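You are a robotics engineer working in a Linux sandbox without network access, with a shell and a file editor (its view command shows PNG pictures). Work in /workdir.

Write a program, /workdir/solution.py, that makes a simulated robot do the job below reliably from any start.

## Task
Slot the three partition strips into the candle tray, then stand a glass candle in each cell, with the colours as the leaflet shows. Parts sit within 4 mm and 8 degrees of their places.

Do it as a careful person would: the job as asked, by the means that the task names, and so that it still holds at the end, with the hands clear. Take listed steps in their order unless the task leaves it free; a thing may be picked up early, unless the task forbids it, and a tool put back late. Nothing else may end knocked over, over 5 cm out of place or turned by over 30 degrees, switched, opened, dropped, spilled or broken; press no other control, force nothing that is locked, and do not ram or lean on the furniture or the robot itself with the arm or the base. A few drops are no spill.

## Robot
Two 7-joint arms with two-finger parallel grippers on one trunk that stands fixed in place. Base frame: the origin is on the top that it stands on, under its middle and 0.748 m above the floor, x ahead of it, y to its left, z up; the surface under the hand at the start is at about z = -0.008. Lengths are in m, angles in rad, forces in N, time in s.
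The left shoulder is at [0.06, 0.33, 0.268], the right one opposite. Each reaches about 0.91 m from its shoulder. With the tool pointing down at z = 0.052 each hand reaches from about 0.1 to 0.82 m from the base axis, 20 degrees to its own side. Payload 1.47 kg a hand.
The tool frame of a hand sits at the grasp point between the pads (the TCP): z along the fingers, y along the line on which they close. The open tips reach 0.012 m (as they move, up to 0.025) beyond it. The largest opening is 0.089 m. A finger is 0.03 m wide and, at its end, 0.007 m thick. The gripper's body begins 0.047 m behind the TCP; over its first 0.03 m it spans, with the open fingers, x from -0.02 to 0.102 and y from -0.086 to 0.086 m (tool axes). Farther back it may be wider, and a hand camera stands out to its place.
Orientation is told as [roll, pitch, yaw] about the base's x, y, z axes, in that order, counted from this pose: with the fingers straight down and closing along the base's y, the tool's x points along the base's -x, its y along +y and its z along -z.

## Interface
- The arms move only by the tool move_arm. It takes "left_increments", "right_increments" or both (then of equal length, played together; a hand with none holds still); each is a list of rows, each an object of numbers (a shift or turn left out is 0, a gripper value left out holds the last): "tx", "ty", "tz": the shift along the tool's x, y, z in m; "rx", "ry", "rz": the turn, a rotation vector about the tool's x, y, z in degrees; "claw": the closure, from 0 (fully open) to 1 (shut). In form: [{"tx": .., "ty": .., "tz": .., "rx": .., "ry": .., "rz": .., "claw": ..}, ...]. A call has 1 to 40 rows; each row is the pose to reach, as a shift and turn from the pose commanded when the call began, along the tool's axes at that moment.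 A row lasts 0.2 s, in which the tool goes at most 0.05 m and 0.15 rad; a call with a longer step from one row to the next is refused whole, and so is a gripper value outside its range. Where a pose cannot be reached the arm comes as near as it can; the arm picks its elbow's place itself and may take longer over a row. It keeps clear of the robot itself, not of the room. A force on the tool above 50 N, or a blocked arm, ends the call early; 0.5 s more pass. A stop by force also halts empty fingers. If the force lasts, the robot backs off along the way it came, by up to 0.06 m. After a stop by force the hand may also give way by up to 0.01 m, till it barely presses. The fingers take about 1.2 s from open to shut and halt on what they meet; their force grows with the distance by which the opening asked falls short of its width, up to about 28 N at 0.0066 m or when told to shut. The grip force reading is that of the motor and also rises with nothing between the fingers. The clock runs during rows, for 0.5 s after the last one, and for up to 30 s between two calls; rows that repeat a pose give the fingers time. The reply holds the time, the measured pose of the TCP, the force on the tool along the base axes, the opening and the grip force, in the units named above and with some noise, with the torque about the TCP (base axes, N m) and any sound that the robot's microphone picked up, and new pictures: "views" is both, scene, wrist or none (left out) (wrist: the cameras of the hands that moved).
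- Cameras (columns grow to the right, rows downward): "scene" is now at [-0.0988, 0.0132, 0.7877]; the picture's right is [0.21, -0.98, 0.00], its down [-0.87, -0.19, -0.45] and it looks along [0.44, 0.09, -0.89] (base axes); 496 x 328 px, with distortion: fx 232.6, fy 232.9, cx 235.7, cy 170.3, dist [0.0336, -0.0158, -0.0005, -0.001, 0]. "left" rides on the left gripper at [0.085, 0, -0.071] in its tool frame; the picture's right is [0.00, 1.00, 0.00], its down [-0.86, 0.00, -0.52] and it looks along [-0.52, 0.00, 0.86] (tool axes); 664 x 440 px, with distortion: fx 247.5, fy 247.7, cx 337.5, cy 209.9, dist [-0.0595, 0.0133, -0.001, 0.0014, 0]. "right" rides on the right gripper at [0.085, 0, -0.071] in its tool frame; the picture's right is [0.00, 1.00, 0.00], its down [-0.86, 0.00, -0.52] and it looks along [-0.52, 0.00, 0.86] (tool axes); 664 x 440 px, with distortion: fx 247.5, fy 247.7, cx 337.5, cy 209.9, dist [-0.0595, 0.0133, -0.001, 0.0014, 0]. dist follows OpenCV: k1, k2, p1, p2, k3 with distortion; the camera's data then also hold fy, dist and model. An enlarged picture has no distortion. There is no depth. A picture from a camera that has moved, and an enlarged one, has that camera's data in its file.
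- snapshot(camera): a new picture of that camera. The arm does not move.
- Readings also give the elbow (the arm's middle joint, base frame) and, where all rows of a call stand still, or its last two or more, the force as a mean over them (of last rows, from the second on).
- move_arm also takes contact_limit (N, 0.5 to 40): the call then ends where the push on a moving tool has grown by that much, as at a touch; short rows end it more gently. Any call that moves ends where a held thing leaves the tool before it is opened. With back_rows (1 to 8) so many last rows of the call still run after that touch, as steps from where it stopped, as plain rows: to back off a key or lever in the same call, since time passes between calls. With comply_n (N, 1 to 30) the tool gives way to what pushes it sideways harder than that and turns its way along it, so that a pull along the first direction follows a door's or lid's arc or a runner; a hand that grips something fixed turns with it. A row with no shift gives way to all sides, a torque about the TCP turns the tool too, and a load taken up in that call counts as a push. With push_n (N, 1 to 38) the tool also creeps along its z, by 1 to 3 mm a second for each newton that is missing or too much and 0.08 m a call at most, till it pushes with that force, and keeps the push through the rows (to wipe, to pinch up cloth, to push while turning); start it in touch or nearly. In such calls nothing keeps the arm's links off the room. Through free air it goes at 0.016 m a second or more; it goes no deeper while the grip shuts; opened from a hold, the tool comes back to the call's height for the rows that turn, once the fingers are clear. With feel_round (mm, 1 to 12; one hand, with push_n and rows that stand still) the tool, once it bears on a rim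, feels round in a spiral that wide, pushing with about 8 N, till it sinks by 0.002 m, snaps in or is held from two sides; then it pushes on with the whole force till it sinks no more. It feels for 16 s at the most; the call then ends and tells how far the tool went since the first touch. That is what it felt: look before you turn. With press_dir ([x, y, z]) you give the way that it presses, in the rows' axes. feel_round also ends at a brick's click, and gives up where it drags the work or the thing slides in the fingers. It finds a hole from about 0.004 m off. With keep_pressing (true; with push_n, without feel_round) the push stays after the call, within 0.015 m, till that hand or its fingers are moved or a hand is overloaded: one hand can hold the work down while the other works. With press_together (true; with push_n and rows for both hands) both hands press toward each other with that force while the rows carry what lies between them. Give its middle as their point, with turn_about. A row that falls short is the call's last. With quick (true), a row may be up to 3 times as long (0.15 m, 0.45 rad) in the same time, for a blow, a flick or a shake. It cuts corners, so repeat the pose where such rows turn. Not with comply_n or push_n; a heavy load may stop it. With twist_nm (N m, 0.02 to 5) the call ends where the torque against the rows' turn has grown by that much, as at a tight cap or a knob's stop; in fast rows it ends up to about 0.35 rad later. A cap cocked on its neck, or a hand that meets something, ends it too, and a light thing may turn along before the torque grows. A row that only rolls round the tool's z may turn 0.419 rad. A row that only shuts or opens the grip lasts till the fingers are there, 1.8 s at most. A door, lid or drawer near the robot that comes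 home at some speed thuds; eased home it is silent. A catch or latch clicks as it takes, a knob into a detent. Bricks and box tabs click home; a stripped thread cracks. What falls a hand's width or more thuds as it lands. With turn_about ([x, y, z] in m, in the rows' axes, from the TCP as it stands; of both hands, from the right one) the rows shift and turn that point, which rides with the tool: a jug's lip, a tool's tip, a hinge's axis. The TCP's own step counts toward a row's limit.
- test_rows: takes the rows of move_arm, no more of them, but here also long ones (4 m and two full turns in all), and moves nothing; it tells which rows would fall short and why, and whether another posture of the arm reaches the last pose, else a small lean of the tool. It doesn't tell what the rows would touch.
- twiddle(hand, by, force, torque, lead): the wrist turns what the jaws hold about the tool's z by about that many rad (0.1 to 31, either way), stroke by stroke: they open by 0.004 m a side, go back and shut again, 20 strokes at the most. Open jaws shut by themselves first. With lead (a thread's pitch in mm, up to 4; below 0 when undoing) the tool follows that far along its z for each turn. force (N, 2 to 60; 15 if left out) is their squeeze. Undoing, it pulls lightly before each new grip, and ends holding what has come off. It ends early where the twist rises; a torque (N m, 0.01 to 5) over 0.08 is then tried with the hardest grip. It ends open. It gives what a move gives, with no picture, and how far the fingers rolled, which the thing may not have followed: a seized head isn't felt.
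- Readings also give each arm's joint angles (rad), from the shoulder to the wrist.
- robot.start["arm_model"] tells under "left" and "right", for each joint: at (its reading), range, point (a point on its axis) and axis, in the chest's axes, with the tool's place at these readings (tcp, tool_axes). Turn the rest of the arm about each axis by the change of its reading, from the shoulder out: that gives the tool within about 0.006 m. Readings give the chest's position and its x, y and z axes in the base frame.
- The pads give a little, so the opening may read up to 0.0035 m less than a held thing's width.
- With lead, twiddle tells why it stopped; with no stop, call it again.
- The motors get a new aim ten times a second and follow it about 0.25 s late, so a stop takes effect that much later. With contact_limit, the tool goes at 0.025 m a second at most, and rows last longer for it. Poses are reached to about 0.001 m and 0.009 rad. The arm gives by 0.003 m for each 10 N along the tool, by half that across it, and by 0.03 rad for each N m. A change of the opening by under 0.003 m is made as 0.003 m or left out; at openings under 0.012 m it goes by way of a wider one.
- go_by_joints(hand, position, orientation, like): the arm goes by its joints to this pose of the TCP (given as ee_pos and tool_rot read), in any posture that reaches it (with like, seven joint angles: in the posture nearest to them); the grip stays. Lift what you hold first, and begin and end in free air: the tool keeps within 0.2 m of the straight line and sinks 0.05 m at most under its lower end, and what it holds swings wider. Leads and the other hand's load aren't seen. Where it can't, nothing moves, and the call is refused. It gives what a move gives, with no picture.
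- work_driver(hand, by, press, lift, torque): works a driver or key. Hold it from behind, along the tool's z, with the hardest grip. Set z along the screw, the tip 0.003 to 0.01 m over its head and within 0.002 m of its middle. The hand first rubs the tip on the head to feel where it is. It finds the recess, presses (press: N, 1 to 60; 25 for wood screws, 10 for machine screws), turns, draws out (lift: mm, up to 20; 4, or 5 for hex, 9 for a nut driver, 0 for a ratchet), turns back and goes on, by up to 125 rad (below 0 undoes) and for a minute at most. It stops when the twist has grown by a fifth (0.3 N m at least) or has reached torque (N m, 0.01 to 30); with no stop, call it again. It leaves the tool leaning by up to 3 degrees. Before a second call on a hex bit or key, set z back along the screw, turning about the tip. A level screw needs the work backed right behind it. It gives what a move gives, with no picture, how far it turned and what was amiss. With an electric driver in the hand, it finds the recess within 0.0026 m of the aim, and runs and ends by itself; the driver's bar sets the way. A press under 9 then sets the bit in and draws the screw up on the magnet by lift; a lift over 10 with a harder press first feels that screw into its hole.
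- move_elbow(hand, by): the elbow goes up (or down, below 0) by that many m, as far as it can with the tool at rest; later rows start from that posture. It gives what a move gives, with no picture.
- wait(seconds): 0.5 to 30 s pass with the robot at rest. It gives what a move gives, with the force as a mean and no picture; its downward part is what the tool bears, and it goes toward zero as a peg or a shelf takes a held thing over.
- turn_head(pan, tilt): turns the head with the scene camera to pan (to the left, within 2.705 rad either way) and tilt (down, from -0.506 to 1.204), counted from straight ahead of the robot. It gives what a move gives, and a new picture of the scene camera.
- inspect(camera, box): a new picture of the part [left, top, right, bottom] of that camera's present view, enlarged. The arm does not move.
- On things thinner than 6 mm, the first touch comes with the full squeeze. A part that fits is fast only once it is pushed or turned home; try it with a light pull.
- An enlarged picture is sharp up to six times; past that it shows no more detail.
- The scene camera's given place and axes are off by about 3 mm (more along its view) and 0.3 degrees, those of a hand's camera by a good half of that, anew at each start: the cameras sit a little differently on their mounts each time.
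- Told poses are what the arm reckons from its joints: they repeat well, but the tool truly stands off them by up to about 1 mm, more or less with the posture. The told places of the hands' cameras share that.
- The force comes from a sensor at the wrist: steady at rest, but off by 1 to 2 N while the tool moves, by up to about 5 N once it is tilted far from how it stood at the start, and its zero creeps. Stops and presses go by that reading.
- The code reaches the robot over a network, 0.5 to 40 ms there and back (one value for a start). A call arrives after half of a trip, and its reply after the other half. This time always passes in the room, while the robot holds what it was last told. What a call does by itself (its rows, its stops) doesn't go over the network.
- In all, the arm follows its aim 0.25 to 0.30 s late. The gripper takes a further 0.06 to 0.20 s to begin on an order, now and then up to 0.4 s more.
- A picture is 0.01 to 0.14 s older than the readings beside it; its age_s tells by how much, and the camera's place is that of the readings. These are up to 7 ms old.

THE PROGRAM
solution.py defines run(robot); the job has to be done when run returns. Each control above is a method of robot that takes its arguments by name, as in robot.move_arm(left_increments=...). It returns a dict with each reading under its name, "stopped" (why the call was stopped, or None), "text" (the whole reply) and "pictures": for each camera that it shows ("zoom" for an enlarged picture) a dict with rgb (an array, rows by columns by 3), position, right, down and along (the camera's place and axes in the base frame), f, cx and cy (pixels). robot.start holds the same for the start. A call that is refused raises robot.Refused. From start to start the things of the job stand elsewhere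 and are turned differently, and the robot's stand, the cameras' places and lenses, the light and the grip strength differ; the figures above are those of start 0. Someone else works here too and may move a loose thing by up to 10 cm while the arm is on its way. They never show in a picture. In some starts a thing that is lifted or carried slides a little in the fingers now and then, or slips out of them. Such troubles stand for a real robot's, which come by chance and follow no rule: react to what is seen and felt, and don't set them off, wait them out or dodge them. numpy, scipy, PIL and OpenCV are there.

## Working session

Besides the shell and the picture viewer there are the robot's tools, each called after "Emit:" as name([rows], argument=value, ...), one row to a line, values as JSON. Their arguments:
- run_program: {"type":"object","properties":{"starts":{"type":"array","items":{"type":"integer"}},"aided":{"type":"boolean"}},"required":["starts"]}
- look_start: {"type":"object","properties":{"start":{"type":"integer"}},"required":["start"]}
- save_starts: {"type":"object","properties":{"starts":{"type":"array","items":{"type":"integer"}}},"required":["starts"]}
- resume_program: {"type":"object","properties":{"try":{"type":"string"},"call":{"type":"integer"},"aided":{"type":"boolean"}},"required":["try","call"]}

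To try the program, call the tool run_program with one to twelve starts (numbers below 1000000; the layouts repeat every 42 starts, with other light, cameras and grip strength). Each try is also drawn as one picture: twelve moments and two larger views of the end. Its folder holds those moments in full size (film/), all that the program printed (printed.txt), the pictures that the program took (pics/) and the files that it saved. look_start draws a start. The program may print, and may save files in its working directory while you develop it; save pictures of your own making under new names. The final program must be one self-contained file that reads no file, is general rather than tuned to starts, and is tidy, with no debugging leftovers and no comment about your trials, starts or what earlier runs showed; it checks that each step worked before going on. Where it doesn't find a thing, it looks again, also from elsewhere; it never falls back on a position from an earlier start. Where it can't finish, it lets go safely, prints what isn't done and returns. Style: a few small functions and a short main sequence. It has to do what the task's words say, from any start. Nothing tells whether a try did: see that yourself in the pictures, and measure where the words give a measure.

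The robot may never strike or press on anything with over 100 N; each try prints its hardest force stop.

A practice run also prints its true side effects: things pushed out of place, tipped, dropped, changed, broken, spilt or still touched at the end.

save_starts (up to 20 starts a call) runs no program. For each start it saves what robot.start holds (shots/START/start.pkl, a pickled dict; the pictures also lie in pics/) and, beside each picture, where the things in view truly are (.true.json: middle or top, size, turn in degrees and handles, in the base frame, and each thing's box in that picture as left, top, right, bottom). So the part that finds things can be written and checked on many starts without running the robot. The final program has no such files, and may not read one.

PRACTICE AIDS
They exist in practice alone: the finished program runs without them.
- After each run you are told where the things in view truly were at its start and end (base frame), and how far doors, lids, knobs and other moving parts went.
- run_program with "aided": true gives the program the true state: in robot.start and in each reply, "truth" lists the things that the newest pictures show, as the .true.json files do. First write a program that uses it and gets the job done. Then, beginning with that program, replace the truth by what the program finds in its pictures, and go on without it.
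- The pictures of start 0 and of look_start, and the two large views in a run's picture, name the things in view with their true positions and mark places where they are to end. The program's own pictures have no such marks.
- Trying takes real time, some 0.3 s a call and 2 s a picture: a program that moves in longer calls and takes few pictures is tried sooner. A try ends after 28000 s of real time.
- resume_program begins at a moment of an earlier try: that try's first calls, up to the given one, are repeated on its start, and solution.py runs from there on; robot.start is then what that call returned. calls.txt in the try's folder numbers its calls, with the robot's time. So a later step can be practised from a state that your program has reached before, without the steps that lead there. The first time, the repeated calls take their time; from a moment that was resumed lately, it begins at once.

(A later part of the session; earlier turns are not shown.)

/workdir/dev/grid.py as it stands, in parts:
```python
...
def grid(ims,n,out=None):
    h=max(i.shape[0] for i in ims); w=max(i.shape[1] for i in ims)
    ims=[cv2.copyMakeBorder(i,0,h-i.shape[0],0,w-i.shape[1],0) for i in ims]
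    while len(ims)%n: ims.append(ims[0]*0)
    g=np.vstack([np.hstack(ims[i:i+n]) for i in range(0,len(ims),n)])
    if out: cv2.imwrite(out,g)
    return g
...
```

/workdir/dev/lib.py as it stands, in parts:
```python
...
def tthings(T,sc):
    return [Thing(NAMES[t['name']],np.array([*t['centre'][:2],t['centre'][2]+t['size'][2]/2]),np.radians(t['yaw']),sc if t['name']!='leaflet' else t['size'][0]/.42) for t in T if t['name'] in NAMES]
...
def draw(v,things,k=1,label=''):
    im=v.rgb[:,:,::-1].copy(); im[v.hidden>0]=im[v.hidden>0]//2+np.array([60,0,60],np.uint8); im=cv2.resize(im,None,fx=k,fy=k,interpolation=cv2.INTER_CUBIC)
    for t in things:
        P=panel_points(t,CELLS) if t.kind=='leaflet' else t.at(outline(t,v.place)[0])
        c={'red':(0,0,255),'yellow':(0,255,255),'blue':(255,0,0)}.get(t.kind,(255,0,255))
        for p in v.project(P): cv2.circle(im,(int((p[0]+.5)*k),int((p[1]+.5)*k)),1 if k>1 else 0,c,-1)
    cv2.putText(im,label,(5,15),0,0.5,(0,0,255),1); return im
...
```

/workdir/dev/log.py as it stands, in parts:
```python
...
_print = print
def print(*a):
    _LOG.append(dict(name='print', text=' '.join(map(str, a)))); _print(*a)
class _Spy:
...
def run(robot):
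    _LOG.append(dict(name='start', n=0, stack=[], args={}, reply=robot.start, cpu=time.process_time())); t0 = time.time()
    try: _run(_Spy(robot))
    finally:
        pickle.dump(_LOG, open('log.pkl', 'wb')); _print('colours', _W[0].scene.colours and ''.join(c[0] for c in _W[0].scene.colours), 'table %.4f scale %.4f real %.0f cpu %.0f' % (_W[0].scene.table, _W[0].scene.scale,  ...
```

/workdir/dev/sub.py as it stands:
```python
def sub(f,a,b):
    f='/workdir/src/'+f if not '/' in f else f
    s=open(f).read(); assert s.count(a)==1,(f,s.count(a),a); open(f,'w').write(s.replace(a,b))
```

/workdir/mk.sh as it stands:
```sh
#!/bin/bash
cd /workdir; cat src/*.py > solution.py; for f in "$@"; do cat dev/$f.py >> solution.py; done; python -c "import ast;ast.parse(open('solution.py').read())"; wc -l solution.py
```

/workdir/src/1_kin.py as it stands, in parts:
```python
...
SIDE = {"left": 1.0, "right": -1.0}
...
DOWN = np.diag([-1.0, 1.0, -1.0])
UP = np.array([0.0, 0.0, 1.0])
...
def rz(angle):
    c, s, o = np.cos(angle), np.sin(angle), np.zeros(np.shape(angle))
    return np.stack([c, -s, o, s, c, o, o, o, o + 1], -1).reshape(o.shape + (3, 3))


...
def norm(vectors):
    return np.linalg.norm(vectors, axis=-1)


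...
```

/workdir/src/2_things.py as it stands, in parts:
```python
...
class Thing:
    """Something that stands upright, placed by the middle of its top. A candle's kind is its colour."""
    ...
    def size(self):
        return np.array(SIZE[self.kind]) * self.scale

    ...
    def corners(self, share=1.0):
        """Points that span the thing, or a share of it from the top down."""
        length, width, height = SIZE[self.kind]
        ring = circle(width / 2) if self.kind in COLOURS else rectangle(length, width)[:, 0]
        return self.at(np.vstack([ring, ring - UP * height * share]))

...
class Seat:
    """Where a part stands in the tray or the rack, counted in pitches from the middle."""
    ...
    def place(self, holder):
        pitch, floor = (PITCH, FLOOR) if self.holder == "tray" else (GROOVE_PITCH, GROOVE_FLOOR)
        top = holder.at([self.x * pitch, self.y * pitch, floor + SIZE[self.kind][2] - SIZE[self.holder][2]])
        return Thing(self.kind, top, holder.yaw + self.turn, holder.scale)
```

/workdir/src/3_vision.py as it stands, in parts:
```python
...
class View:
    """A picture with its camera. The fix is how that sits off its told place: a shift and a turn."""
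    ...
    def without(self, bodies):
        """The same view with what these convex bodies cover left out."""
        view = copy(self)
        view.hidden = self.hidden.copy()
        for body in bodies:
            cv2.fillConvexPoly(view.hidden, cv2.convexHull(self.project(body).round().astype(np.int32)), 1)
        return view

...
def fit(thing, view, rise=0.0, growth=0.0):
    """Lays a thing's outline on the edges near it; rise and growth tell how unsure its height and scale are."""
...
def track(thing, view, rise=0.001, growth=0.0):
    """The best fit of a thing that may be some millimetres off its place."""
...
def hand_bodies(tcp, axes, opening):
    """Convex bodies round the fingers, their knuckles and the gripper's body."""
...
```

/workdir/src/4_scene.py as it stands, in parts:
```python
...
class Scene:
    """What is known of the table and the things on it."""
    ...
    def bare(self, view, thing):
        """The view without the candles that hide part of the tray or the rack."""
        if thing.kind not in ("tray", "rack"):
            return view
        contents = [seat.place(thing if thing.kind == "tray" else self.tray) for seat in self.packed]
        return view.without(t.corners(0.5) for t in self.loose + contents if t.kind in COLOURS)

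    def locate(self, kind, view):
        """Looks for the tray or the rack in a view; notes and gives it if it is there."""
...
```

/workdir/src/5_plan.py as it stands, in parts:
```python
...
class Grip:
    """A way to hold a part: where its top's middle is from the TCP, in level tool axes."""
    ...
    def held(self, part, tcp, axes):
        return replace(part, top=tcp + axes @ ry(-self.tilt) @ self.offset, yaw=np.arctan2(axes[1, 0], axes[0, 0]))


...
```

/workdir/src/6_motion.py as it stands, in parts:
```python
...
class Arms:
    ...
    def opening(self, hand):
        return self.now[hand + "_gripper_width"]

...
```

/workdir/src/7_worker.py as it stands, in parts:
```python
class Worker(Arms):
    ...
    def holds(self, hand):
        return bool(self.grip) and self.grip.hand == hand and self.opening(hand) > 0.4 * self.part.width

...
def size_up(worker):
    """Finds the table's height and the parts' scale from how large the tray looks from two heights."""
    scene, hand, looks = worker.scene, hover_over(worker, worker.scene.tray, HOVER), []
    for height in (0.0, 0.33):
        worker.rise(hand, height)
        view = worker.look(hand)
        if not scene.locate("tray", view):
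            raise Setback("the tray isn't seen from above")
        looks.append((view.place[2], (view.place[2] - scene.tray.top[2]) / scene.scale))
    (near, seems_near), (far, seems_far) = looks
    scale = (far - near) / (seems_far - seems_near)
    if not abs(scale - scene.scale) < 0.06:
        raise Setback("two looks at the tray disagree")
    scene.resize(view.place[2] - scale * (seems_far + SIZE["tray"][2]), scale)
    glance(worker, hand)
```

Emit:
run_program(starts=[0,1,3,7], aided=true)

```text
start 0: the program crashed; ended at 52 s after 37 calls; force stops 0; side effects: long strip is still touched; picture: runs/011_start0/film.png
truly, at the start (base frame, m): candle tray middle [0.363, 0.043, 0.011], turned -18.0 degrees; long partition strip middle [0.284, 0.325, 0.021], turned -85.0 degrees; short partition strip middle [0.204, 0.318, 0.021], turned -85.0 degrees; short partition strip middle [0.244, 0.321, 0.021], turned -85.0 degrees; glass candle middle [0.378, -0.277, 0.026], turned 82.0 degrees; glass candle middle [0.181, 0.16, 0.026], turned -79.0 degrees; glass candle middle [0.291, -0.125, 0.026], turned 12.0 degrees; glass candle middle [0.288, -0.222, 0.026], turned 142.0 degrees; glass candle middle [0.485, -0.166, 0.026], turned 146.0 degrees; glass candle middle [0.193, -0.024, 0.026], turned 144.0 degrees; leaflet middle [0.603, 0.168, 0.128], turned -85.0 degrees; partition strip carton middle [0.75, -0.371, 0.066], turned -81.0 degrees
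truly, at the end (base frame, m): candle tray middle [0.363, 0.043, 0.011], turned -18.0 degrees; long partition strip middle [0.285, 0.325, 0.131], turned -85.0 degrees; short partition strip middle [0.204, 0.318, 0.021], turned -85.0 degrees; short partition strip middle [0.244, 0.321, 0.021], turned -85.0 degrees; glass candle middle [0.378, -0.277, 0.026], turned 82.0 degrees; glass candle middle [0.181, 0.16, 0.026], turned -79.0 degrees; glass candle middle [0.291, -0.125, 0.026], turned 12.0 degrees; glass candle middle [0.288, -0.222, 0.026], turned 142.0 degrees; glass candle middle [0.485, -0.166, 0.026], turned 146.0 degrees; glass candle middle [0.193, -0.024, 0.026], turned 144.0 degrees; leaflet middle [0.603, 0.168, 0.128], turned -85.0 degrees
colours yrbybr table -0.0089 scale 1.0049 real 48 cpu 7
Traceback (most recent call last):
  File "solution.py", line 1132, in run
    try: _run(_Spy(robot))
         ~~~~^^^^^^^^^^^^^
  File "solution.py", line 1100, in run
    while seats and persist(pack, worker, seats[0]):
                    ~~~~~~~^^^^^^^^^^^^^^^^^^^^^^^^
  File "solution.py", line 1084, in persist
    step(worker, *details)
    ~~~~^^^^^^^^^^^^^^^^^^
  File "solution.py", line 1077, in pack
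    place(worker, seat)
    ~~~~~^^^^^^^^^^^^^^
  File "solution.py", line 1047, in place
    tray, tcp, axes = approach(worker, grip, worker.scene.tray, spot_at, worker.part.width + RELEASE_GAP,
                      ~~~~~~~~^^^^^^^^^^^^^^^^^^^^^^^^^^^^^^^^^^^^^^^^^^^^^^^^^^^^^^^^^^^^^^^^^^^^^^^^^^^
  File "solution.py", line 965, in approach
    there = worker.visit(hand, *grip.pose(spot_at(mark).top, heading), HOVER)
  File "solution.py", line 846, in visit
    there = (q is not None and self.park(other(hand)) and self.travel(hand, q, (tcp + above * UP, axes))
                                                          ~~~~~~~~~~~^^^^^^^^^^^^^^^^^^^^^^^^^^^^^^^^^^^
  File "solution.py", line 836, in travel
    load = [(0, 0, 0.055, 0.024)] * self.holds(hand)
           ~~~~~~~~~~~~~~~~~~~~~~~^~~~~~~~~~~~~~~~~~
TypeError: can't multiply sequence by non-int of type 'numpy.bool'

start 1: the program crashed; ended at 63 s after 43 calls; force stops 0; side effects: long strip is still touched; picture: runs/011_start1/film.png
truly, at the start (base frame, m): candle tray middle [0.213, 0.169, 0.014], turned -17.0 degrees; long partition strip middle [0.295, 0.393, 0.024], turned -92.0 degrees; short partition strip middle [0.215, 0.396, 0.024], turned -92.0 degrees; short partition strip middle [0.255, 0.395, 0.024], turned -92.0 degrees; glass candle middle [0.142, -0.07, 0.029], turned -2.0 degrees; glass candle middle [0.229, -0.031, 0.029], turned -163.0 degrees; glass candle middle [0.335, -0.155, 0.029], turned 36.0 degrees; glass candle middle [0.097, -0.223, 0.029], turned -22.0 degrees; glass candle middle [0.315, 0.02, 0.029], turned 167.0 degrees; glass candle middle [0.375, 0.128, 0.029], turned -102.0 degrees; leaflet middle [0.59, 0.167, 0.126], turned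 -108.0 degrees; partition strip carton middle [0.672, -0.353, 0.067], turned -88.0 degrees
truly, at the end (base frame, m): candle tray middle [0.213, 0.169, 0.014], turned -17.0 degrees; long partition strip middle [0.296, 0.393, 0.134], turned -92.0 degrees; short partition strip middle [0.215, 0.396, 0.024], turned -92.0 degrees; short partition strip middle [0.255, 0.395, 0.024], turned -92.0 degrees; glass candle middle [0.142, -0.07, 0.029], turned -2.0 degrees; glass candle middle [0.229, -0.031, 0.029], turned -163.0 degrees; glass candle middle [0.335, -0.155, 0.029], turned 36.0 degrees; glass candle middle [0.097, -0.223, 0.029], turned -22.0 degrees; glass candle middle [0.315, 0.02, 0.029], turned 167.0 degrees; glass candle middle [0.375, 0.128, 0.029], turned -102.0 degrees; leaflet middle [0.59, 0.167, 0.126], turned -108.0 degrees; partition strip carton middle [0.672, -0.353, 0.067], turned -88.0 degrees
colours yrbybr table -0.0053 scale 0.9978 real 55 cpu 7
Traceback (most recent call last):
  File "solution.py", line 1132, in run
    try: _run(_Spy(robot))
         ~~~~^^^^^^^^^^^^^
  File "solution.py", line 1100, in run
    while seats and persist(pack, worker, seats[0]):
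                    ~~~~~~~^^^^^^^^^^^^^^^^^^^^^^^^
  File "solution.py", line 1084, in persist
    step(worker, *details)
    ~~~~^^^^^^^^^^^^^^^^^^
  File "solution.py", line 1077, in pack
    place(worker, seat)
    ~~~~~^^^^^^^^^^^^^^
  File "solution.py", line 1047, in place
    tray, tcp, axes = approach(worker, grip, worker.scene.tray, spot_at, worker.part.width + RELEASE_GAP,
                      ~~~~~~~~^^^^^^^^^^^^^^^^^^^^^^^^^^^^^^^^^^^^^^^^^^^^^^^^^^^^^^^^^^^^^^^^^^^^^^^^^^^
  File "solution.py", line 965, in approach
    there = worker.visit(hand, *grip.pose(spot_at(mark).top, heading), HOVER)
  File "solution.py", line 846, in visit
    there = (q is not None and self.park(other(hand)) and self.travel(hand, q, (tcp + above * UP, axes))
                                                          ~~~~~~~~~~~^^^^^^^^^^^^^^^^^^^^^^^^^^^^^^^^^^^
  File "solution.py", line 836, in travel
    load = [(0, 0, 0.055, 0.024)] * self.holds(hand)
           ~~~~~~~~~~~~~~~~~~~~~~~^~~~~~~~~~~~~~~~~~
TypeError: can't multiply sequence by non-int of type 'numpy.bool'

start 3: the program crashed; ended at 46 s after 34 calls; force stops 0; side effects: long strip is still touched; picture: runs/011_start3/film.png
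truly, at the start (base frame, m): candle tray middle [0.265, 0.018, 0.016], turned -94.0 degrees; long partition strip middle [0.285, 0.217, 0.025], turned -88.0 degrees; short partition strip middle [0.21, 0.214, 0.025], turned -88.0 degrees; short partition strip middle [0.247, 0.216, 0.025], turned -88.0 degrees; glass candle middle [0.005, -0.101, 0.03], turned -3.0 degrees; glass candle middle [0.401, -0.105, 0.03], turned 113.0 degrees; glass candle middle [0.146, -0.226, 0.03], turned 81.0 degrees; glass candle middle [0.381, -0.19, 0.03], turned 41.0 degrees; glass candle middle [0.114, 0.091, 0.03], turned -108.0 degrees; glass candle middle [0.27, -0.144, 0.03], turned -165.0 degrees; leaflet middle [0.584, -0.045, 0.14], turned -79.0 degrees
truly, at the end (base frame, m): candle tray middle [0.265, 0.018, 0.016], turned -94.0 degrees; long partition strip middle [0.284, 0.218, 0.135], turned -88.0 degrees; short partition strip middle [0.21, 0.214, 0.025], turned -88.0 degrees; short partition strip middle [0.247, 0.216, 0.025], turned -88.0 degrees; glass candle middle [0.005, -0.101, 0.03], turned -3.0 degrees; glass candle middle [0.401, -0.105, 0.03], turned 113.0 degrees; glass candle middle [0.146, -0.226, 0.03], turned 81.0 degrees; glass candle middle [0.381, -0.19, 0.03], turned 41.0 degrees; glass candle middle [0.114, 0.091, 0.03], turned -108.0 degrees; glass candle middle [0.27, -0.144, 0.03], turned -165.0 degrees; leaflet middle [0.584, -0.045, 0.14], turned -79.0 degrees
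colours yrbybr table -0.0015 scale 0.9295 real 43 cpu 6
Traceback (most recent call last):
  File "solution.py", line 1132, in run
    try: _run(_Spy(robot))
         ~~~~^^^^^^^^^^^^^
  File "solution.py", line 1100, in run
    while seats and persist(pack, worker, seats[0]):
                    ~~~~~~~^^^^^^^^^^^^^^^^^^^^^^^^
  File "solution.py", line 1084, in persist
    step(worker, *details)
    ~~~~^^^^^^^^^^^^^^^^^^
  File "solution.py", line 1077, in pack
    place(worker, seat)
    ~~~~~^^^^^^^^^^^^^^
  File "solution.py", line 1047, in place
    tray, tcp, axes = approach(worker, grip, worker.scene.tray, spot_at, worker.part.width + RELEASE_GAP,
                      ~~~~~~~~^^^^^^^^^^^^^^^^^^^^^^^^^^^^^^^^^^^^^^^^^^^^^^^^^^^^^^^^^^^^^^^^^^^^^^^^^^^
  File "solution.py", line 965, in approach
    there = worker.visit(hand, *grip.pose(spot_at(mark).top, heading), HOVER)
  File "solution.py", line 846, in visit
    there = (q is not None and self.park(other(hand)) and self.travel(hand, q, (tcp + above * UP, axes))
                                                          ~~~~~~~~~~~^^^^^^^^^^^^^^^^^^^^^^^^^^^^^^^^^^^
  File "solution.py", line 836, in travel
    load = [(0, 0, 0.055, 0.024)] * self.holds(hand)
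           ~~~~~~~~~~~~~~~~~~~~~~~^~~~~~~~~~~~~~~~~~
TypeError: can't multiply sequence by non-int of type 'numpy.bool'

start 7: the program crashed; ended at 78 s after 52 calls; force stops 0; side effects: long strip is still touched; picture: runs/011_start7/film.png
truly, at the start (base frame, m): candle tray middle [0.216, -0.343, 0.014], turned 83.0 degrees; long partition strip middle [0.108, -0.545, 0.024], turned 85.0 degrees; short partition strip middle [0.183, -0.551, 0.024], turned 85.0 degrees; short partition strip middle [0.146, -0.548, 0.024], turned 85.0 degrees; glass candle middle [0.105, 0.029, 0.028], turned 167.0 degrees; glass candle middle [0.263, -0.113, 0.028], turned 59.0 degrees; glass candle middle [0.068, -0.219, 0.028], turned -33.0 degrees; glass candle middle [0.346, 0.024, 0.028], turned 104.0 degrees; glass candle middle [0.28, -0.205, 0.028], turned 178.0 degrees; glass candle middle [0.366, -0.13, 0.028], turned -60.0 degrees
truly, at the end (base frame, m): candle tray middle [0.216, -0.343, 0.014], turned 83.0 degrees; long partition strip middle [0.108, -0.545, 0.134], turned 85.0 degrees; short partition strip middle [0.183, -0.551, 0.024], turned 85.0 degrees; short partition strip middle [0.146, -0.548, 0.024], turned 85.0 degrees; glass candle middle [0.105, 0.029, 0.028], turned 167.0 degrees; glass candle middle [0.263, -0.113, 0.028], turned 59.0 degrees; glass candle middle [0.068, -0.219, 0.028], turned -33.0 degrees; glass candle middle [0.346, 0.024, 0.028], turned 104.0 degrees; glass candle middle [0.28, -0.205, 0.028], turned 178.0 degrees; glass candle middle [0.366, -0.13, 0.028], turned -60.0 degrees; leaflet middle [-0.16, -0.289, 0.139], turned 88.0 degrees
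colours yrbybr table -0.0005 scale 0.9286 real 66 cpu 8
Traceback (most recent call last):
  File "solution.py", line 1132, in run
    try: _run(_Spy(robot))
         ~~~~^^^^^^^^^^^^^
  File "solution.py", line 1100, in run
    while seats and persist(pack, worker, seats[0]):
                    ~~~~~~~^^^^^^^^^^^^^^^^^^^^^^^^
  File "solution.py", line 1084, in persist
    step(worker, *details)
    ~~~~^^^^^^^^^^^^^^^^^^
  File "solution.py", line 1077, in pack
    place(worker, seat)
    ~~~~~^^^^^^^^^^^^^^
  File "solution.py", line 1047, in place
    tray, tcp, axes = approach(worker, grip, worker.scene.tray, spot_at, worker.part.width + RELEASE_GAP,
                      ~~~~~~~~^^^^^^^^^^^^^^^^^^^^^^^^^^^^^^^^^^^^^^^^^^^^^^^^^^^^^^^^^^^^^^^^^^^^^^^^^^^
  File "solution.py", line 965, in approach
    there = worker.visit(hand, *grip.pose(spot_at(mark).top, heading), HOVER)
  File "solution.py", line 846, in visit
    there = (q is not None and self.park(other(hand)) and self.travel(hand, q, (tcp + above * UP, axes))
                                                          ~~~~~~~~~~~^^^^^^^^^^^^^^^^^^^^^^^^^^^^^^^^^^^
  File "solution.py", line 836, in travel
    load = [(0, 0, 0.055, 0.024)] * self.holds(hand)
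           ~~~~~~~~~~~~~~~~~~~~~~~^~~~~~~~~~~~~~~~~~
TypeError: can't multiply sequence by non-int of type 'numpy.bool'
```

```bash
cd /workdir && python - <<'E'
exec(open('dev/sub.py').read())
sub('7_worker.py','return bool(self.grip) and self.grip.hand == hand and self.opening(hand) > 0.4 * self.part.width','return bool(self.grip and self.grip.hand == hand and self.opening(hand) > 0.4 * self.part.width)')
sub('dev/log.py','''    finally:''','''    except Exception as x: print('CRASH', repr(x), [(f.name, f.lineno) for f in traceback.extract_tb(x.__traceback__)][-4:])
    finally:''')
sub('dev/log.py','''; _print(*a)''','''
    if str(a[0]).startswith(('CRASH', 'Not done', 'The tray')): _print(*a)''')
E
cat >> dev/lib.py <<'E'
def loadlog(name): return pickle.load(open(sorted(glob.glob(f'/workdir/runs/{name}/log.pkl' if '_' in str(name) else f'/workdir/runs/*_start{name}/log.pkl'))[-1],'rb'))
def lpose(now,h): return np.array(now[h+'_ee_pos']),Rotation.from_euler('xyz',now[h+'_tool_rot']).as_matrix()@DOWN
def lviews(L):
    """yield (entry, view, now) for each snapshot"""
    now=L[0]['reply']
    for e in L:
        r=e.get('reply')
        if r and 'left_ee_pos' in r: now=r
        if e['name']=='snapshot' and (c:=e['args']['camera']) in e['fix']:
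            v=View(r['pictures'][c],e['fix'][c])
            if c in SIDE:
                load=[Grip(*e['grip']).held(Thing(*e['part']),*lpose(now,c)).corners()] if e['grip'] and e['grip'][0]==c else []
                v=v.without(hand_bodies(*lpose(now,c),now[c+'_gripper_width'])+load)
            yield e,v,now
def lscene(e):
    sc=Scene(); sc.table,sc.scale,sc.sized=e['table'],e['scale'],True
    for b in e['belief']:
        t=Thing(*b)
        if t.kind in('tray','rack','leaflet'): setattr(sc,t.kind,t)
        else: sc.loose.append(t)
    sc.packed=[Seat(*p) for p in e['packed']]; return sc
def ltrue(L):
    T=[t for e in L if 'reply' in e for t in e['reply'].get('truth',[])]
    tr=[t for t in T if t['name']=='candle tray'][0]; ls=[t for t in T if t['name'].startswith('long')][0]
    return (tr['size'][0]+tr['size'][1]+ls['size'][0])/(.1807+.1254+.171),np.mean([tr['foot_top_z'][0],tr['centre'][2]-tr['size'][0]*.0383/.1807/2,tr['foot_top_z'][1]-tr['size'][0]*.0383/.1807])
E
cat > dev/t5.py <<'E'
exec(open('dev/lib.py').read())
ims=[]
for s in sys.argv[1:]:
    L=loadlog(s); sc,table=ltrue(L); print(s,'true %.4f %.4f'%(sc,table))
    for e,v,now in lviews(L):
        if e['stack'][-2:]==['size_up','look']:
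            T=[t for t in tthings(e['reply']['truth'],sc) if t.kind=='tray'][0]; T.top[2]=table+.0383*sc
            w=lscene(e).bare(v,T); S=track(T,w,0,.05); S2=track(T,w,.001,.05); S3=track(T,w,.01,.05)
            print('  ',e['args']['camera'],(e['fix'][e['args']['camera']]*1000).round(1),'%.2f'%S.score,*['| %.2f%% %s'%((q.thing.scale/sc-1)*100,(q.thing.top-T.top)*1000) for q in (S,S2,S3)]); ims.append(draw(w,[S.thing]))
grid(ims,2,'view/a.png')
E
python dev/t5.py 0 1 3 7
```

```text
0 true 1.0019 -0.0082
   right [-2.1 -0.3  1.   0.2  1.3  1.3] 0.36 | 0.09% [ 0.66 -0.17  0.  ] | 0.09% [ 0.65 -0.17 -0.  ] | 0.13% [ 0.64 -0.2  -0.07]
   right [-2.1 -0.3  1.   0.2  1.3  1.3] 0.27 | 0.06% [0.22 0.19 0.  ] | 0.06% [ 0.22  0.19 -0.  ] | 0.12% [ 0.2   0.14 -0.21]
1 true 1.0019 -0.0052
   right [ 2.5 -0.1  3.1 -0.5  1.6  0.2] 0.37 | -0.52% [ 0.02 -0.33  0.  ] | -0.52% [ 0.02 -0.33 -0.  ] | -0.49% [ 0.01 -0.35 -0.05]
   right [ 2.5 -0.1  3.1 -0.5  1.6  0.2] 0.28 | -0.50% [-0.71 -0.59  0.  ] | -0.50% [-0.7  -0.59  0.01] | -0.60% [-0.68 -0.51  0.36]
3 true 0.9327 -0.0022
   right [-0.9  0.4  3.6  0.4 -1.9 -3.3] 0.37 | -0.24% [-0.32  0.58  0.  ] | -0.23% [-0.33  0.57 -0.02] | 0.04% [-0.4   0.36 -0.48]
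   right [-0.9  0.4  3.6  0.4 -1.9 -3.3] 0.36 | -0.09% [-0.19  0.77  0.  ] | -0.09% [-0.2   0.77 -0.01] | 0.08% [-0.24  0.63 -0.65]
7 true 0.9390 -0.0040
   left [-0.8  1.7 -1.5  1.3 -0.9 -3.3] 0.33 | 0.37% [-0.82  0.92  0.  ] | 0.34% [-0.8   0.91  0.04] | -0.32% [-0.36  0.55  1.24]
   left [-0.8  1.7 -1.5  1.3 -0.9 -3.3] 0.27 | 0.15% [-0.21  1.34  0.  ] | 0.14% [-0.2   1.33  0.02] | -0.23% [0.04 1.14 1.01]
```

```bash
cd /workdir && cat > dev/t5.py <<'E'
exec(open('dev/lib.py').read())
ims=[]
for s in sys.argv[1:]:
    L=loadlog(s); sc,table=ltrue(L); print(s,'true %.4f %.4f'%(sc,table))
    for e,v,now in lviews(L):
        if e['stack'][-2:]==['size_up','look']:
            S=lscene(e); S.sized=False; k=S.tray; t=S.locate('tray',v); H=v.place[2]; zt=table+.0383*sc
            f=lambda t:(t.scale*(H-zt)/(H-t.top[2])/sc-1)*100
            q=fit(t,S.bare(v,t),0,.05); print('   prior %.4f z %.4f -> %.4f z %.4f err %.2f%%  refit %.2f%% %.2f'%(k.scale,k.top[2],t.scale,t.top[2],f(t),f(q.thing),q.score)); ims.append(draw(v,[t]))
grid(ims,2,'view/a.png')
E
python dev/t5.py 0 1 3 7
```

```text
0 true 1.0019 -0.0082
   prior 0.9908 z 0.0329 -> 0.9873 z 0.0328 err -0.02%  refit 0.09% 0.36
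   prior 0.9873 z 0.0328 -> 0.9954 z 0.0331 err 0.14%  refit 0.06% 0.27
1 true 1.0019 -0.0052
   prior 0.9997 z 0.0333 -> 0.9963 z 0.0332 err -0.58%  refit -0.52% 0.37
   prior 0.9963 z 0.0332 -> 0.9970 z 0.0332 err -0.49%  refit -0.50% 0.28
3 true 0.9327 -0.0022
   prior 0.9307 z 0.0306 -> 0.9451 z 0.0312 err 0.03%  refit -0.24% 0.37
   prior 0.9451 z 0.0312 -> 0.9377 z 0.0309 err -0.17%  refit -0.10% 0.36
7 true 0.9390 -0.0040
   prior 0.9344 z 0.0308 -> 0.9482 z 0.0313 err 0.63%  refit 0.37% 0.33
   prior 0.9482 z 0.0313 -> 0.9424 z 0.0311 err 0.04%  refit 0.15% 0.27
```

```bash
cd /workdir && python - <<'E'
exec(open('dev/sub.py').read())
sub('7_worker.py','''        looks.append((view.place[2], (view.place[2] - scene.tray.top[2]) / scene.scale))
''','''        tray = fit(scene.tray, scene.bare(view, scene.tray), growth=0.05).thing
        looks.append((view.place[2], (view.place[2] - tray.top[2]) / tray.scale))
''')
E
./mk.sh log
cat > dev/rep.py <<'E'
exec(open('dev/lib.py').read())
verbose='-v' in sys.argv
for s in [a for a in sys.argv[1:] if a[0]!='-']:
    L=loadlog(s); aided='truth' in L[0]['reply']; last=[e for e in L if 'table' in e][-1]
    if aided: sc,table=ltrue(L)
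    else: sc,table=last['scale'],last['table']
    print('==',s,'calls',last['n'],'dscale %.2f%% dtable %.1f'%((last['scale']/sc-1)*100,(last['table']-table)*1000)); now=L[0]['reply']; prev=None; n=0; pr=[]
    for e in L:
        r=e.get('reply'); n=e.get('n',n)
        if e['name']=='print':
            if e['text'].startswith('proud'): pr.append(round(float(e['text'].split()[1])*1000,1))
            else: print('  ',n,'>>',e['text'][:200])
            continue
        if r and 'left_ee_pos' in r: now=r
        st='/'.join(e['stack'][:3])
        if 'refused' in e and (verbose or e['stack'].count('hop')!=1): print('  ',n,st,'REFUSED',e['refused'][:110])
        if e['name']=='test_rows' and 'fall short' in r['text']: print('  ',n,st,'SHORT',r['text'][:110])
        if r and r.get('stopped') and e['name'] in('move_arm','go_by_joints') and not('as was asked' in r['stopped'] and e['stack'][-2] in('lower','press_home')): print('  ',n,len(e['packed']),st,'STOP',r['stopped'][:100],*[now[h+'_ee_pos'] for h in SIDE if h in str(e['args'])])
        if verbose and r and n: h='left' if 'left' in str(e['args']) else 'right'; print('  ',n,now['clock'],len(e['packed']),e['name'],'/'.join(e['stack']),h[0],now[h+'_ee_pos'],now[h+'_contact_force'],now[h+'_gripper_width'])
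        if aided and e['name']=='snapshot' and e['grip'] and e['grip'][0]==e['args']['camera']:
            g=Grip(*e['grip']); H=g.held(Thing(*e['part']),*lpose(now,g.hand)); c=H.top-UP*H.size[2]/2
            t=min(r['truth'],key=lambda t:norm(t['centre']-c)); d=(t['centre']-c)@rz(H.yaw)*1000
            if (norm(d[:2])>1.7 or abs(d[2])>2.2 or t['tilt']) and (prev is None or norm(d-prev)>1.3): print('  ',n,'held',H.kind,'tilt',g.tilt,d.round(1),t['tilt'])
            prev=d
    if aided:
        T=[e['reply']['truth'] for e in L if 'reply' in e and e['name']=='snapshot'][-1]
    print('   proud',pr)
E
```

```text
1137 solution.py
```

Emit:
run_program(starts=[0,1,3,7,8,16], aided=true)

```text
start 0: the program ran to its end; ended at 319 s after 208 calls; force stops 0; side effects: none; picture: runs/012_start0/film.png
truly, at the start (base frame, m): candle tray middle [0.363, 0.043, 0.011], turned -18.0 degrees; long partition strip middle [0.284, 0.325, 0.021], turned -85.0 degrees; short partition strip middle [0.204, 0.318, 0.021], turned -85.0 degrees; short partition strip middle [0.244, 0.321, 0.021], turned -85.0 degrees; glass candle middle [0.378, -0.277, 0.026], turned 82.0 degrees; glass candle middle [0.181, 0.16, 0.026], turned -79.0 degrees; glass candle middle [0.291, -0.125, 0.026], turned 12.0 degrees; glass candle middle [0.288, -0.222, 0.026], turned 142.0 degrees; glass candle middle [0.485, -0.166, 0.026], turned 146.0 degrees; glass candle middle [0.193, -0.024, 0.026], turned 144.0 degrees; leaflet middle [0.603, 0.168, 0.128], turned -85.0 degrees; partition strip carton middle [0.75, -0.371, 0.066], turned -81.0 degrees
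truly, at the end (base frame, m): candle tray middle [0.364, 0.043, 0.011], turned -18.0 degrees; long partition strip middle [0.365, 0.043, 0.019], turned 162.0 degrees; short partition strip middle [0.338, 0.052, 0.019], turned -108.0 degrees; short partition strip middle [0.391, 0.035, 0.019], turned -108.0 degrees; glass candle middle [0.319, 0.087, 0.03], turned -177.0 degrees; glass candle middle [0.372, 0.07, 0.03], turned -97.0 degrees; glass candle middle [0.303, 0.034, 0.03], turned -20.0 degrees; glass candle middle [0.426, 0.053, 0.03], turned -99.0 degrees; glass candle middle [0.356, 0.017, 0.03], turned -157.0 degrees; glass candle middle [0.41, 0.0, 0.03], turned -174.0 degrees; partition strip carton middle [0.75, -0.371, 0.066], turned -81.0 degrees
The tray is packed.
colours yrbybr table -0.0081 scale 1.0021 real 311 cpu 17

start 1: the program ran to its end; ended at 422 s after 291 calls; force stops 0; side effects: none; picture: runs/012_start1/film.png
truly, at the start (base frame, m): candle tray middle [0.213, 0.169, 0.014], turned -17.0 degrees; long partition strip middle [0.295, 0.393, 0.024], turned -92.0 degrees; short partition strip middle [0.215, 0.396, 0.024], turned -92.0 degrees; short partition strip middle [0.255, 0.395, 0.024], turned -92.0 degrees; glass candle middle [0.142, -0.07, 0.029], turned -2.0 degrees; glass candle middle [0.229, -0.031, 0.029], turned -163.0 degrees; glass candle middle [0.335, -0.155, 0.029], turned 36.0 degrees; glass candle middle [0.097, -0.223, 0.029], turned -22.0 degrees; glass candle middle [0.315, 0.02, 0.029], turned 167.0 degrees; glass candle middle [0.375, 0.128, 0.029], turned -102.0 degrees; leaflet middle [0.59, 0.167, 0.126], turned -108.0 degrees; partition strip carton middle [0.672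, -0.353, 0.067], turned -88.0 degrees
truly, at the end (base frame, m): candle tray middle [0.211, 0.171, 0.014], turned -17.0 degrees; long partition strip middle [0.211, 0.171, 0.022], turned 163.0 degrees; short partition strip middle [0.185, 0.179, 0.022], turned -107.0 degrees; short partition strip middle [0.238, 0.163, 0.022], turned -107.0 degrees; glass candle middle [0.167, 0.215, 0.033], turned -163.0 degrees; glass candle middle [0.203, 0.143, 0.033], turned -150.0 degrees; glass candle middle [0.151, 0.16, 0.033], turned 169.0 degrees; glass candle middle [0.272, 0.18, 0.033], turned -40.0 degrees; glass candle middle [0.22, 0.196, 0.033], turned 180.0 degrees; glass candle middle [0.256, 0.129, 0.033], turned -149.0 degrees; partition strip carton middle [0.672, -0.353, 0.067], turned -88.0 degrees
The tray is packed.
colours yrbybr table -0.0053 scale 0.9980 real 394 cpu 21

start 3: the program ran to its end; ended at 486 s after 348 calls; force stops 0; side effects: none; picture: runs/012_start3/film.png
truly, at the start (base frame, m): candle tray middle [0.265, 0.018, 0.016], turned -94.0 degrees; long partition strip middle [0.285, 0.217, 0.025], turned -88.0 degrees; short partition strip middle [0.21, 0.214, 0.025], turned -88.0 degrees; short partition strip middle [0.247, 0.216, 0.025], turned -88.0 degrees; glass candle middle [0.005, -0.101, 0.03], turned -3.0 degrees; glass candle middle [0.401, -0.105, 0.03], turned 113.0 degrees; glass candle middle [0.146, -0.226, 0.03], turned 81.0 degrees; glass candle middle [0.381, -0.19, 0.03], turned 41.0 degrees; glass candle middle [0.114, 0.091, 0.03], turned -108.0 degrees; glass candle middle [0.27, -0.144, 0.03], turned -165.0 degrees; leaflet middle [0.584, -0.045, 0.14], turned -79.0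 degrees
truly, at the end (base frame, m): candle tray middle [0.266, 0.02, 0.015], turned -94.0 degrees; long partition strip middle [0.265, 0.02, 0.023], turned -94.0 degrees; short partition strip middle [0.264, -0.006, 0.023], turned 176.0 degrees; short partition strip middle [0.268, 0.046, 0.023], turned 176.0 degrees; glass candle middle [0.295, 0.07, 0.033], turned 158.0 degrees; glass candle middle [0.239, 0.022, 0.033], turned 154.0 degrees; glass candle middle [0.288, -0.032, 0.033], turned 17.0 degrees; glass candle middle [0.244, 0.073, 0.033], turned 111.0 degrees; glass candle middle [0.291, 0.019, 0.033], turned -158.0 degrees; glass candle middle [0.237, -0.029, 0.033], turned -169.0 degrees; partition strip carton middle [0.719, -0.499, 0.07], turned -84.0 degrees
The tray is packed.
colours yrbybr table -0.0022 scale 0.9305 real 506 cpu 19

start 7: the program ran to its end; ended at 408 s after 261 calls; force stops 0; side effects: none; picture: runs/012_start7/film.png
truly, at the start (base frame, m): candle tray middle [0.216, -0.343, 0.014], turned 83.0 degrees; long partition strip middle [0.108, -0.545, 0.024], turned 85.0 degrees; short partition strip middle [0.183, -0.551, 0.024], turned 85.0 degrees; short partition strip middle [0.146, -0.548, 0.024], turned 85.0 degrees; glass candle middle [0.105, 0.029, 0.028], turned 167.0 degrees; glass candle middle [0.263, -0.113, 0.028], turned 59.0 degrees; glass candle middle [0.068, -0.219, 0.028], turned -33.0 degrees; glass candle middle [0.346, 0.024, 0.028], turned 104.0 degrees; glass candle middle [0.28, -0.205, 0.028], turned 178.0 degrees; glass candle middle [0.366, -0.13, 0.028], turned -60.0 degrees
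truly, at the end (base frame, m): candle tray middle [0.216, -0.341, 0.014], turned 83.0 degrees; long partition strip middle [0.216, -0.341, 0.022], turned 83.0 degrees; short partition strip middle [0.219, -0.316, 0.022], turned 173.0 degrees; short partition strip middle [0.212, -0.367, 0.022], turned 173.0 degrees; glass candle middle [0.247, -0.292, 0.032], turned -175.0 degrees; glass candle middle [0.19, -0.337, 0.032], turned 97.0 degrees; glass candle middle [0.235, -0.396, 0.032], turned 4.0 degrees; glass candle middle [0.196, -0.286, 0.032], turned -173.0 degrees; glass candle middle [0.242, -0.344, 0.032], turned -99.0 degrees; glass candle middle [0.183, -0.39, 0.032], turned -52.0 degrees
The tray is packed.
colours yrbybr table -0.0024 scale 0.9354 real 403 cpu 21

start 8: the program ran to its end; ended at 342 s after 224 calls; force stops 0; side effects: none; picture: runs/012_start8/film.png
truly, at the start (base frame, m): candle tray middle [0.229, -0.227, 0.017], turned 175.0 degrees; long partition strip middle [0.279, 0.021, 0.027], turned -83.0 degrees; short partition strip middle [0.198, 0.012, 0.027], turned -83.0 degrees; short partition strip middle [0.239, 0.017, 0.027], turned -83.0 degrees; glass candle middle [0.443, -0.569, 0.032], turned 66.0 degrees; glass candle middle [0.393, -0.315, 0.032], turned -113.0 degrees; glass candle middle [0.285, -0.566, 0.032], turned 172.0 degrees; glass candle middle [0.132, -0.452, 0.032], turned -55.0 degrees; glass candle middle [0.343, -0.075, 0.032], turned -67.0 degrees; glass candle middle [0.264, -0.383, 0.032], turned -51.0 degrees; leaflet middle [0.582, -0.248, 0.123], turned -88.0 degrees
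truly, at the end (base frame, m): candle tray middle [0.229, -0.228, 0.017], turned 175.0 degrees; long partition strip middle [0.228, -0.228, 0.025], turned -5.0 degrees; short partition strip middle [0.257, -0.23, 0.025], turned -95.0 degrees; short partition strip middle [0.201, -0.225, 0.025], turned -95.0 degrees; glass candle middle [0.283, -0.261, 0.036], turned 91.0 degrees; glass candle middle [0.231, -0.2, 0.036], turned -43.0 degrees; glass candle middle [0.17, -0.251, 0.036], turned 152.0 degrees; glass candle middle [0.287, -0.205, 0.036], turned 46.0 degrees; glass candle middle [0.226, -0.256, 0.036], turned -87.0 degrees; glass candle middle [0.174, -0.195, 0.036], turned 124.0 degrees; partition strip carton middle [0.76, -0.663, 0.071], turned -79.0 degrees; leaflet middle [0.582, -0.248, 0.123], turned -88.0 degrees
The tray is packed.
colours yrbybr table -0.0018 scale 1.0152 real 333 cpu 17

start 16: the program ran to its end; ended at 342 s after 225 calls; force stops 0; side effects: none; picture: runs/012_start16/film.png
truly, at the start (base frame, m): candle tray middle [0.071, 0.179, 0.013], turned 170.0 degrees; long partition strip middle [0.295, 0.26, 0.022], turned -86.0 degrees; short partition strip middle [0.218, 0.255, 0.022], turned -86.0 degrees; short partition strip middle [0.256, 0.258, 0.022], turned -86.0 degrees; glass candle middle [0.394, -0.215, 0.027], turned 160.0 degrees; glass candle middle [0.553, -0.258, 0.027], turned 95.0 degrees; glass candle middle [0.261, -0.247, 0.027], turned 20.0 degrees; glass candle middle [0.343, -0.319, 0.027], turned -86.0 degrees; glass candle middle [0.226, -0.142, 0.027], turned 123.0 degrees; glass candle middle [0.382, -0.011, 0.027], turned -51.0 degrees; leaflet middle [0.603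, 0.049, 0.127], turned -83.0 degrees
truly, at the end (base frame, m): candle tray middle [0.072, 0.177, 0.013], turned 170.0 degrees; long partition strip middle [0.073, 0.177, 0.02], turned -10.0 degrees; short partition strip middle [0.099, 0.172, 0.02], turned 80.0 degrees; short partition strip middle [0.046, 0.182, 0.02], turned 80.0 degrees; glass candle middle [0.024, 0.214, 0.031], turned 120.0 degrees; glass candle middle [0.067, 0.15, 0.031], turned -64.0 degrees; glass candle middle [0.129, 0.194, 0.031], turned 39.0 degrees; glass candle middle [0.015, 0.16, 0.031], turned 84.0 degrees; glass candle middle [0.077, 0.204, 0.031], turned -52.0 degrees; glass candle middle [0.12, 0.143, 0.031], turned 44.0 degrees; partition strip carton middle [0.745, -0.445, 0.061], turned -82.0 degrees
The tray is packed.
colours yrbybr table -0.0050 scale 0.9604 real 343 cpu 18
```

```bash
cd /workdir && python dev/rep.py 0 1 3 7 8 16 2>&1 | head -90
```

```text
== 0 calls 208 dscale 0.02% dtable 0.0
   78 held short tilt 0.0 [-0.6  1.2 -5.2] 0
   199 held red tilt 0.0 [ 1.3  0.8 -1.5] 1
   208 >> The tray is packed.
   proud [0.4, 0.3]
== 1 calls 291 dscale -0.39% dtable -0.2
   64 1 pick/shift/line STOP stopped in row 6 (right hand): the held thing left the tool; the commanded pose is now the measured  [0.2149, 0.3892, 0.1351]
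   64 >> Trying again: short strip at (-0.5, 0) it is not in the fingers
   105 2 pick/shift/line STOP stopped in row 7 (right hand): the held thing left the tool; the commanded pose is now the measured  [0.2149, 0.3958, 0.1441]
   105 >> Trying again: short strip at (0.5, 0) it is not in the fingers
   213 pick/approach/visit REFUSED it found no way there; nothing moved
   215 pick/approach/visit REFUSED it found no way there; nothing moved
   218 pick/approach/visit REFUSED it found no way there; nothing moved
   220 pick/approach/visit REFUSED it found no way there; nothing moved
   222 pick/approach/visit REFUSED it found no way there; nothing moved
   223 pick/approach/visit REFUSED it found no way there; nothing moved
   225 pick/approach/visit REFUSED it found no way there; nothing moved
   226 pick/approach/visit REFUSED it found no way there; nothing moved
   230 pick/approach/visit REFUSED it found no way there; nothing moved
   232 pick/approach/visit REFUSED it found no way there; nothing moved
   236 pick/approach/visit REFUSED it found no way there; nothing moved
   238 pick/approach/visit REFUSED it found no way there; nothing moved
   242 pick/approach/visit REFUSED it found no way there; nothing moved
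   244 pick/approach/visit REFUSED it found no way there; nothing moved
   248 pick/approach/visit REFUSED it found no way there; nothing moved
   250 pick/approach/visit REFUSED it found no way there; nothing moved
   250 >> Trying again: blue candle at (-1, -0.5) the left hand doesn't get to the blue candle
   291 >> The tray is packed.
   proud [-0.1, -0.2]
== 3 calls 348 dscale -0.24% dtable 0.1
   60 >> caught [0. 0.] 0.016040172425338423
   63 >> caught [0.0015 0.    ] 0.015740172425338428
   66 >> caught [-0.0015  0.    ] 0.015240172425338427
   69 >> caught [0.003 0.   ] 0.016940172425338434
   72 >> caught [-0.003  0.   ] 0.016940172425338434
   75 >> caught [0.     0.0015] 0.01534017242533843
   78 >> caught [ 0.     -0.0015] 0.01534017242533843
   81 >> caught [0.0045 0.    ] 0.015240172425338427
   84 >> caught [-0.0045  0.    ] 0.016440172425338434
   84 >> Trying again: short strip at (-0.5, 0) it doesn't go in
   89 1 put_back/shift/line STOP stopped in row 18 (right hand): the force on the tool changed by as much as was asked; the commanded [0.2097, 0.2149, 0.0552]
   126 >> caught [0. 0.] 0.014740172425338427
   129 >> caught [0.0015 0.    ] 0.016040172425338423
   132 >> caught [-0.0015  0.    ] 0.014940172425338433
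   135 >> caught [0.003 0.   ] 0.015240172425338427
   138 >> caught [-0.003  0.   ] 0.015440172425338433
   141 >> caught [0.     0.0015] 0.017140172425338426
   144 >> caught [ 0.     -0.0015] 0.01584017242533843
   147 >> caught [0.0045 0.    ] 0.01624017242533843
   150 >> caught [-0.0045  0.    ] 0.015040172425338422
   150 >> Trying again: short strip at (0.5, 0) it doesn't go in
   155 2 put_back/shift/line STOP stopped in row 18 (right hand): the force on the tool changed by as much as was asked; the commanded [0.2473, 0.216, 0.0547]
   171 >> caught [0. 0.] 0.014440172425338432
   174 >> caught [0.0015 0.    ] 0.015740172425338428
   177 >> caught [-0.0015  0.    ] 0.01534017242533843
   180 >> caught [0.003 0.   ] 0.015240172425338427
   183 >> caught [-0.003  0.   ] 0.015140172425338425
   186 >> caught [0.     0.0015] 0.014240172425338427
   189 >> caught [ 0.     -0.0015] 0.015240172425338427
   192 >> caught [0.0045 0.    ] 0.016140172425338425
   195 >> caught [-0.0045  0.    ] 0.014140172425338424
   195 >> Trying again: short strip at (0.5, 0) it doesn't go in
   200 2 put_back/shift/line STOP stopped in row 18 (right hand): the force on the tool changed by as much as was asked; the commanded [0.2471, 0.2167, 0.0558]
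   348 >> The tray is packed.
   proud [0.3, 0.2]
== 7 calls 261 dscale -0.38% dtable 1.6
   53 0 place/approach/visit STOP stopped (right hand): the arm was blocked (upper arm on something outside); the commanded pose is no [0.2129, -0.3695, 0.1551]
   60 0 place/lower/line STOP stopped in row 1 (right hand): the arm was blocked (forearm on something outside); the commanded pos [0.2108, -0.3549, 0.0901]
   60 >> caught [0. 0.] 0.04451402067987992
   66 0 place/let_go/rise STOP stopped in row 8 (right hand): the arm was blocked (forearm on something outside); the commanded pos [0.2091, -0.3532, 0.1369]
   199 pick/approach/visit REFUSED it found no way there; nothing moved
   201 pick/approach/visit REFUSED it found no way there; nothing moved
   205 pick/approach/visit REFUSED it found no way there; nothing moved
   207 pick/approach/visit REFUSED it found no way there; nothing moved
   211 pick/approach/visit REFUSED it found no way there; nothing moved
   213 pick/approach/visit REFUSED it found no way there; nothing moved
   252 held red tilt 0.0 [-0.4 -0.  -5.8] 0
   261 >> The tray is packed.
   proud [-1.0, -0.9]
== 8 calls 224 dscale -0.34% dtable 0.7
   224 >> The tray is packed.
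   proud [0.2, 0.1]
== 16 calls 225 dscale -0.17% dtable 0.8
   99 held short tilt 0.0 [ 2.1 -0.5 -0.5] 0
   102 >> caught [0. 0.] 0.01615852344948321
   105 >> caught [0.0015 0.    ] 0.0158585234494832
   128 held yellow tilt 0.0 [-1.9  0.9 -0.4] 0
   225 >> The tray is packed.
   proud [-0.4, -0.1]
```

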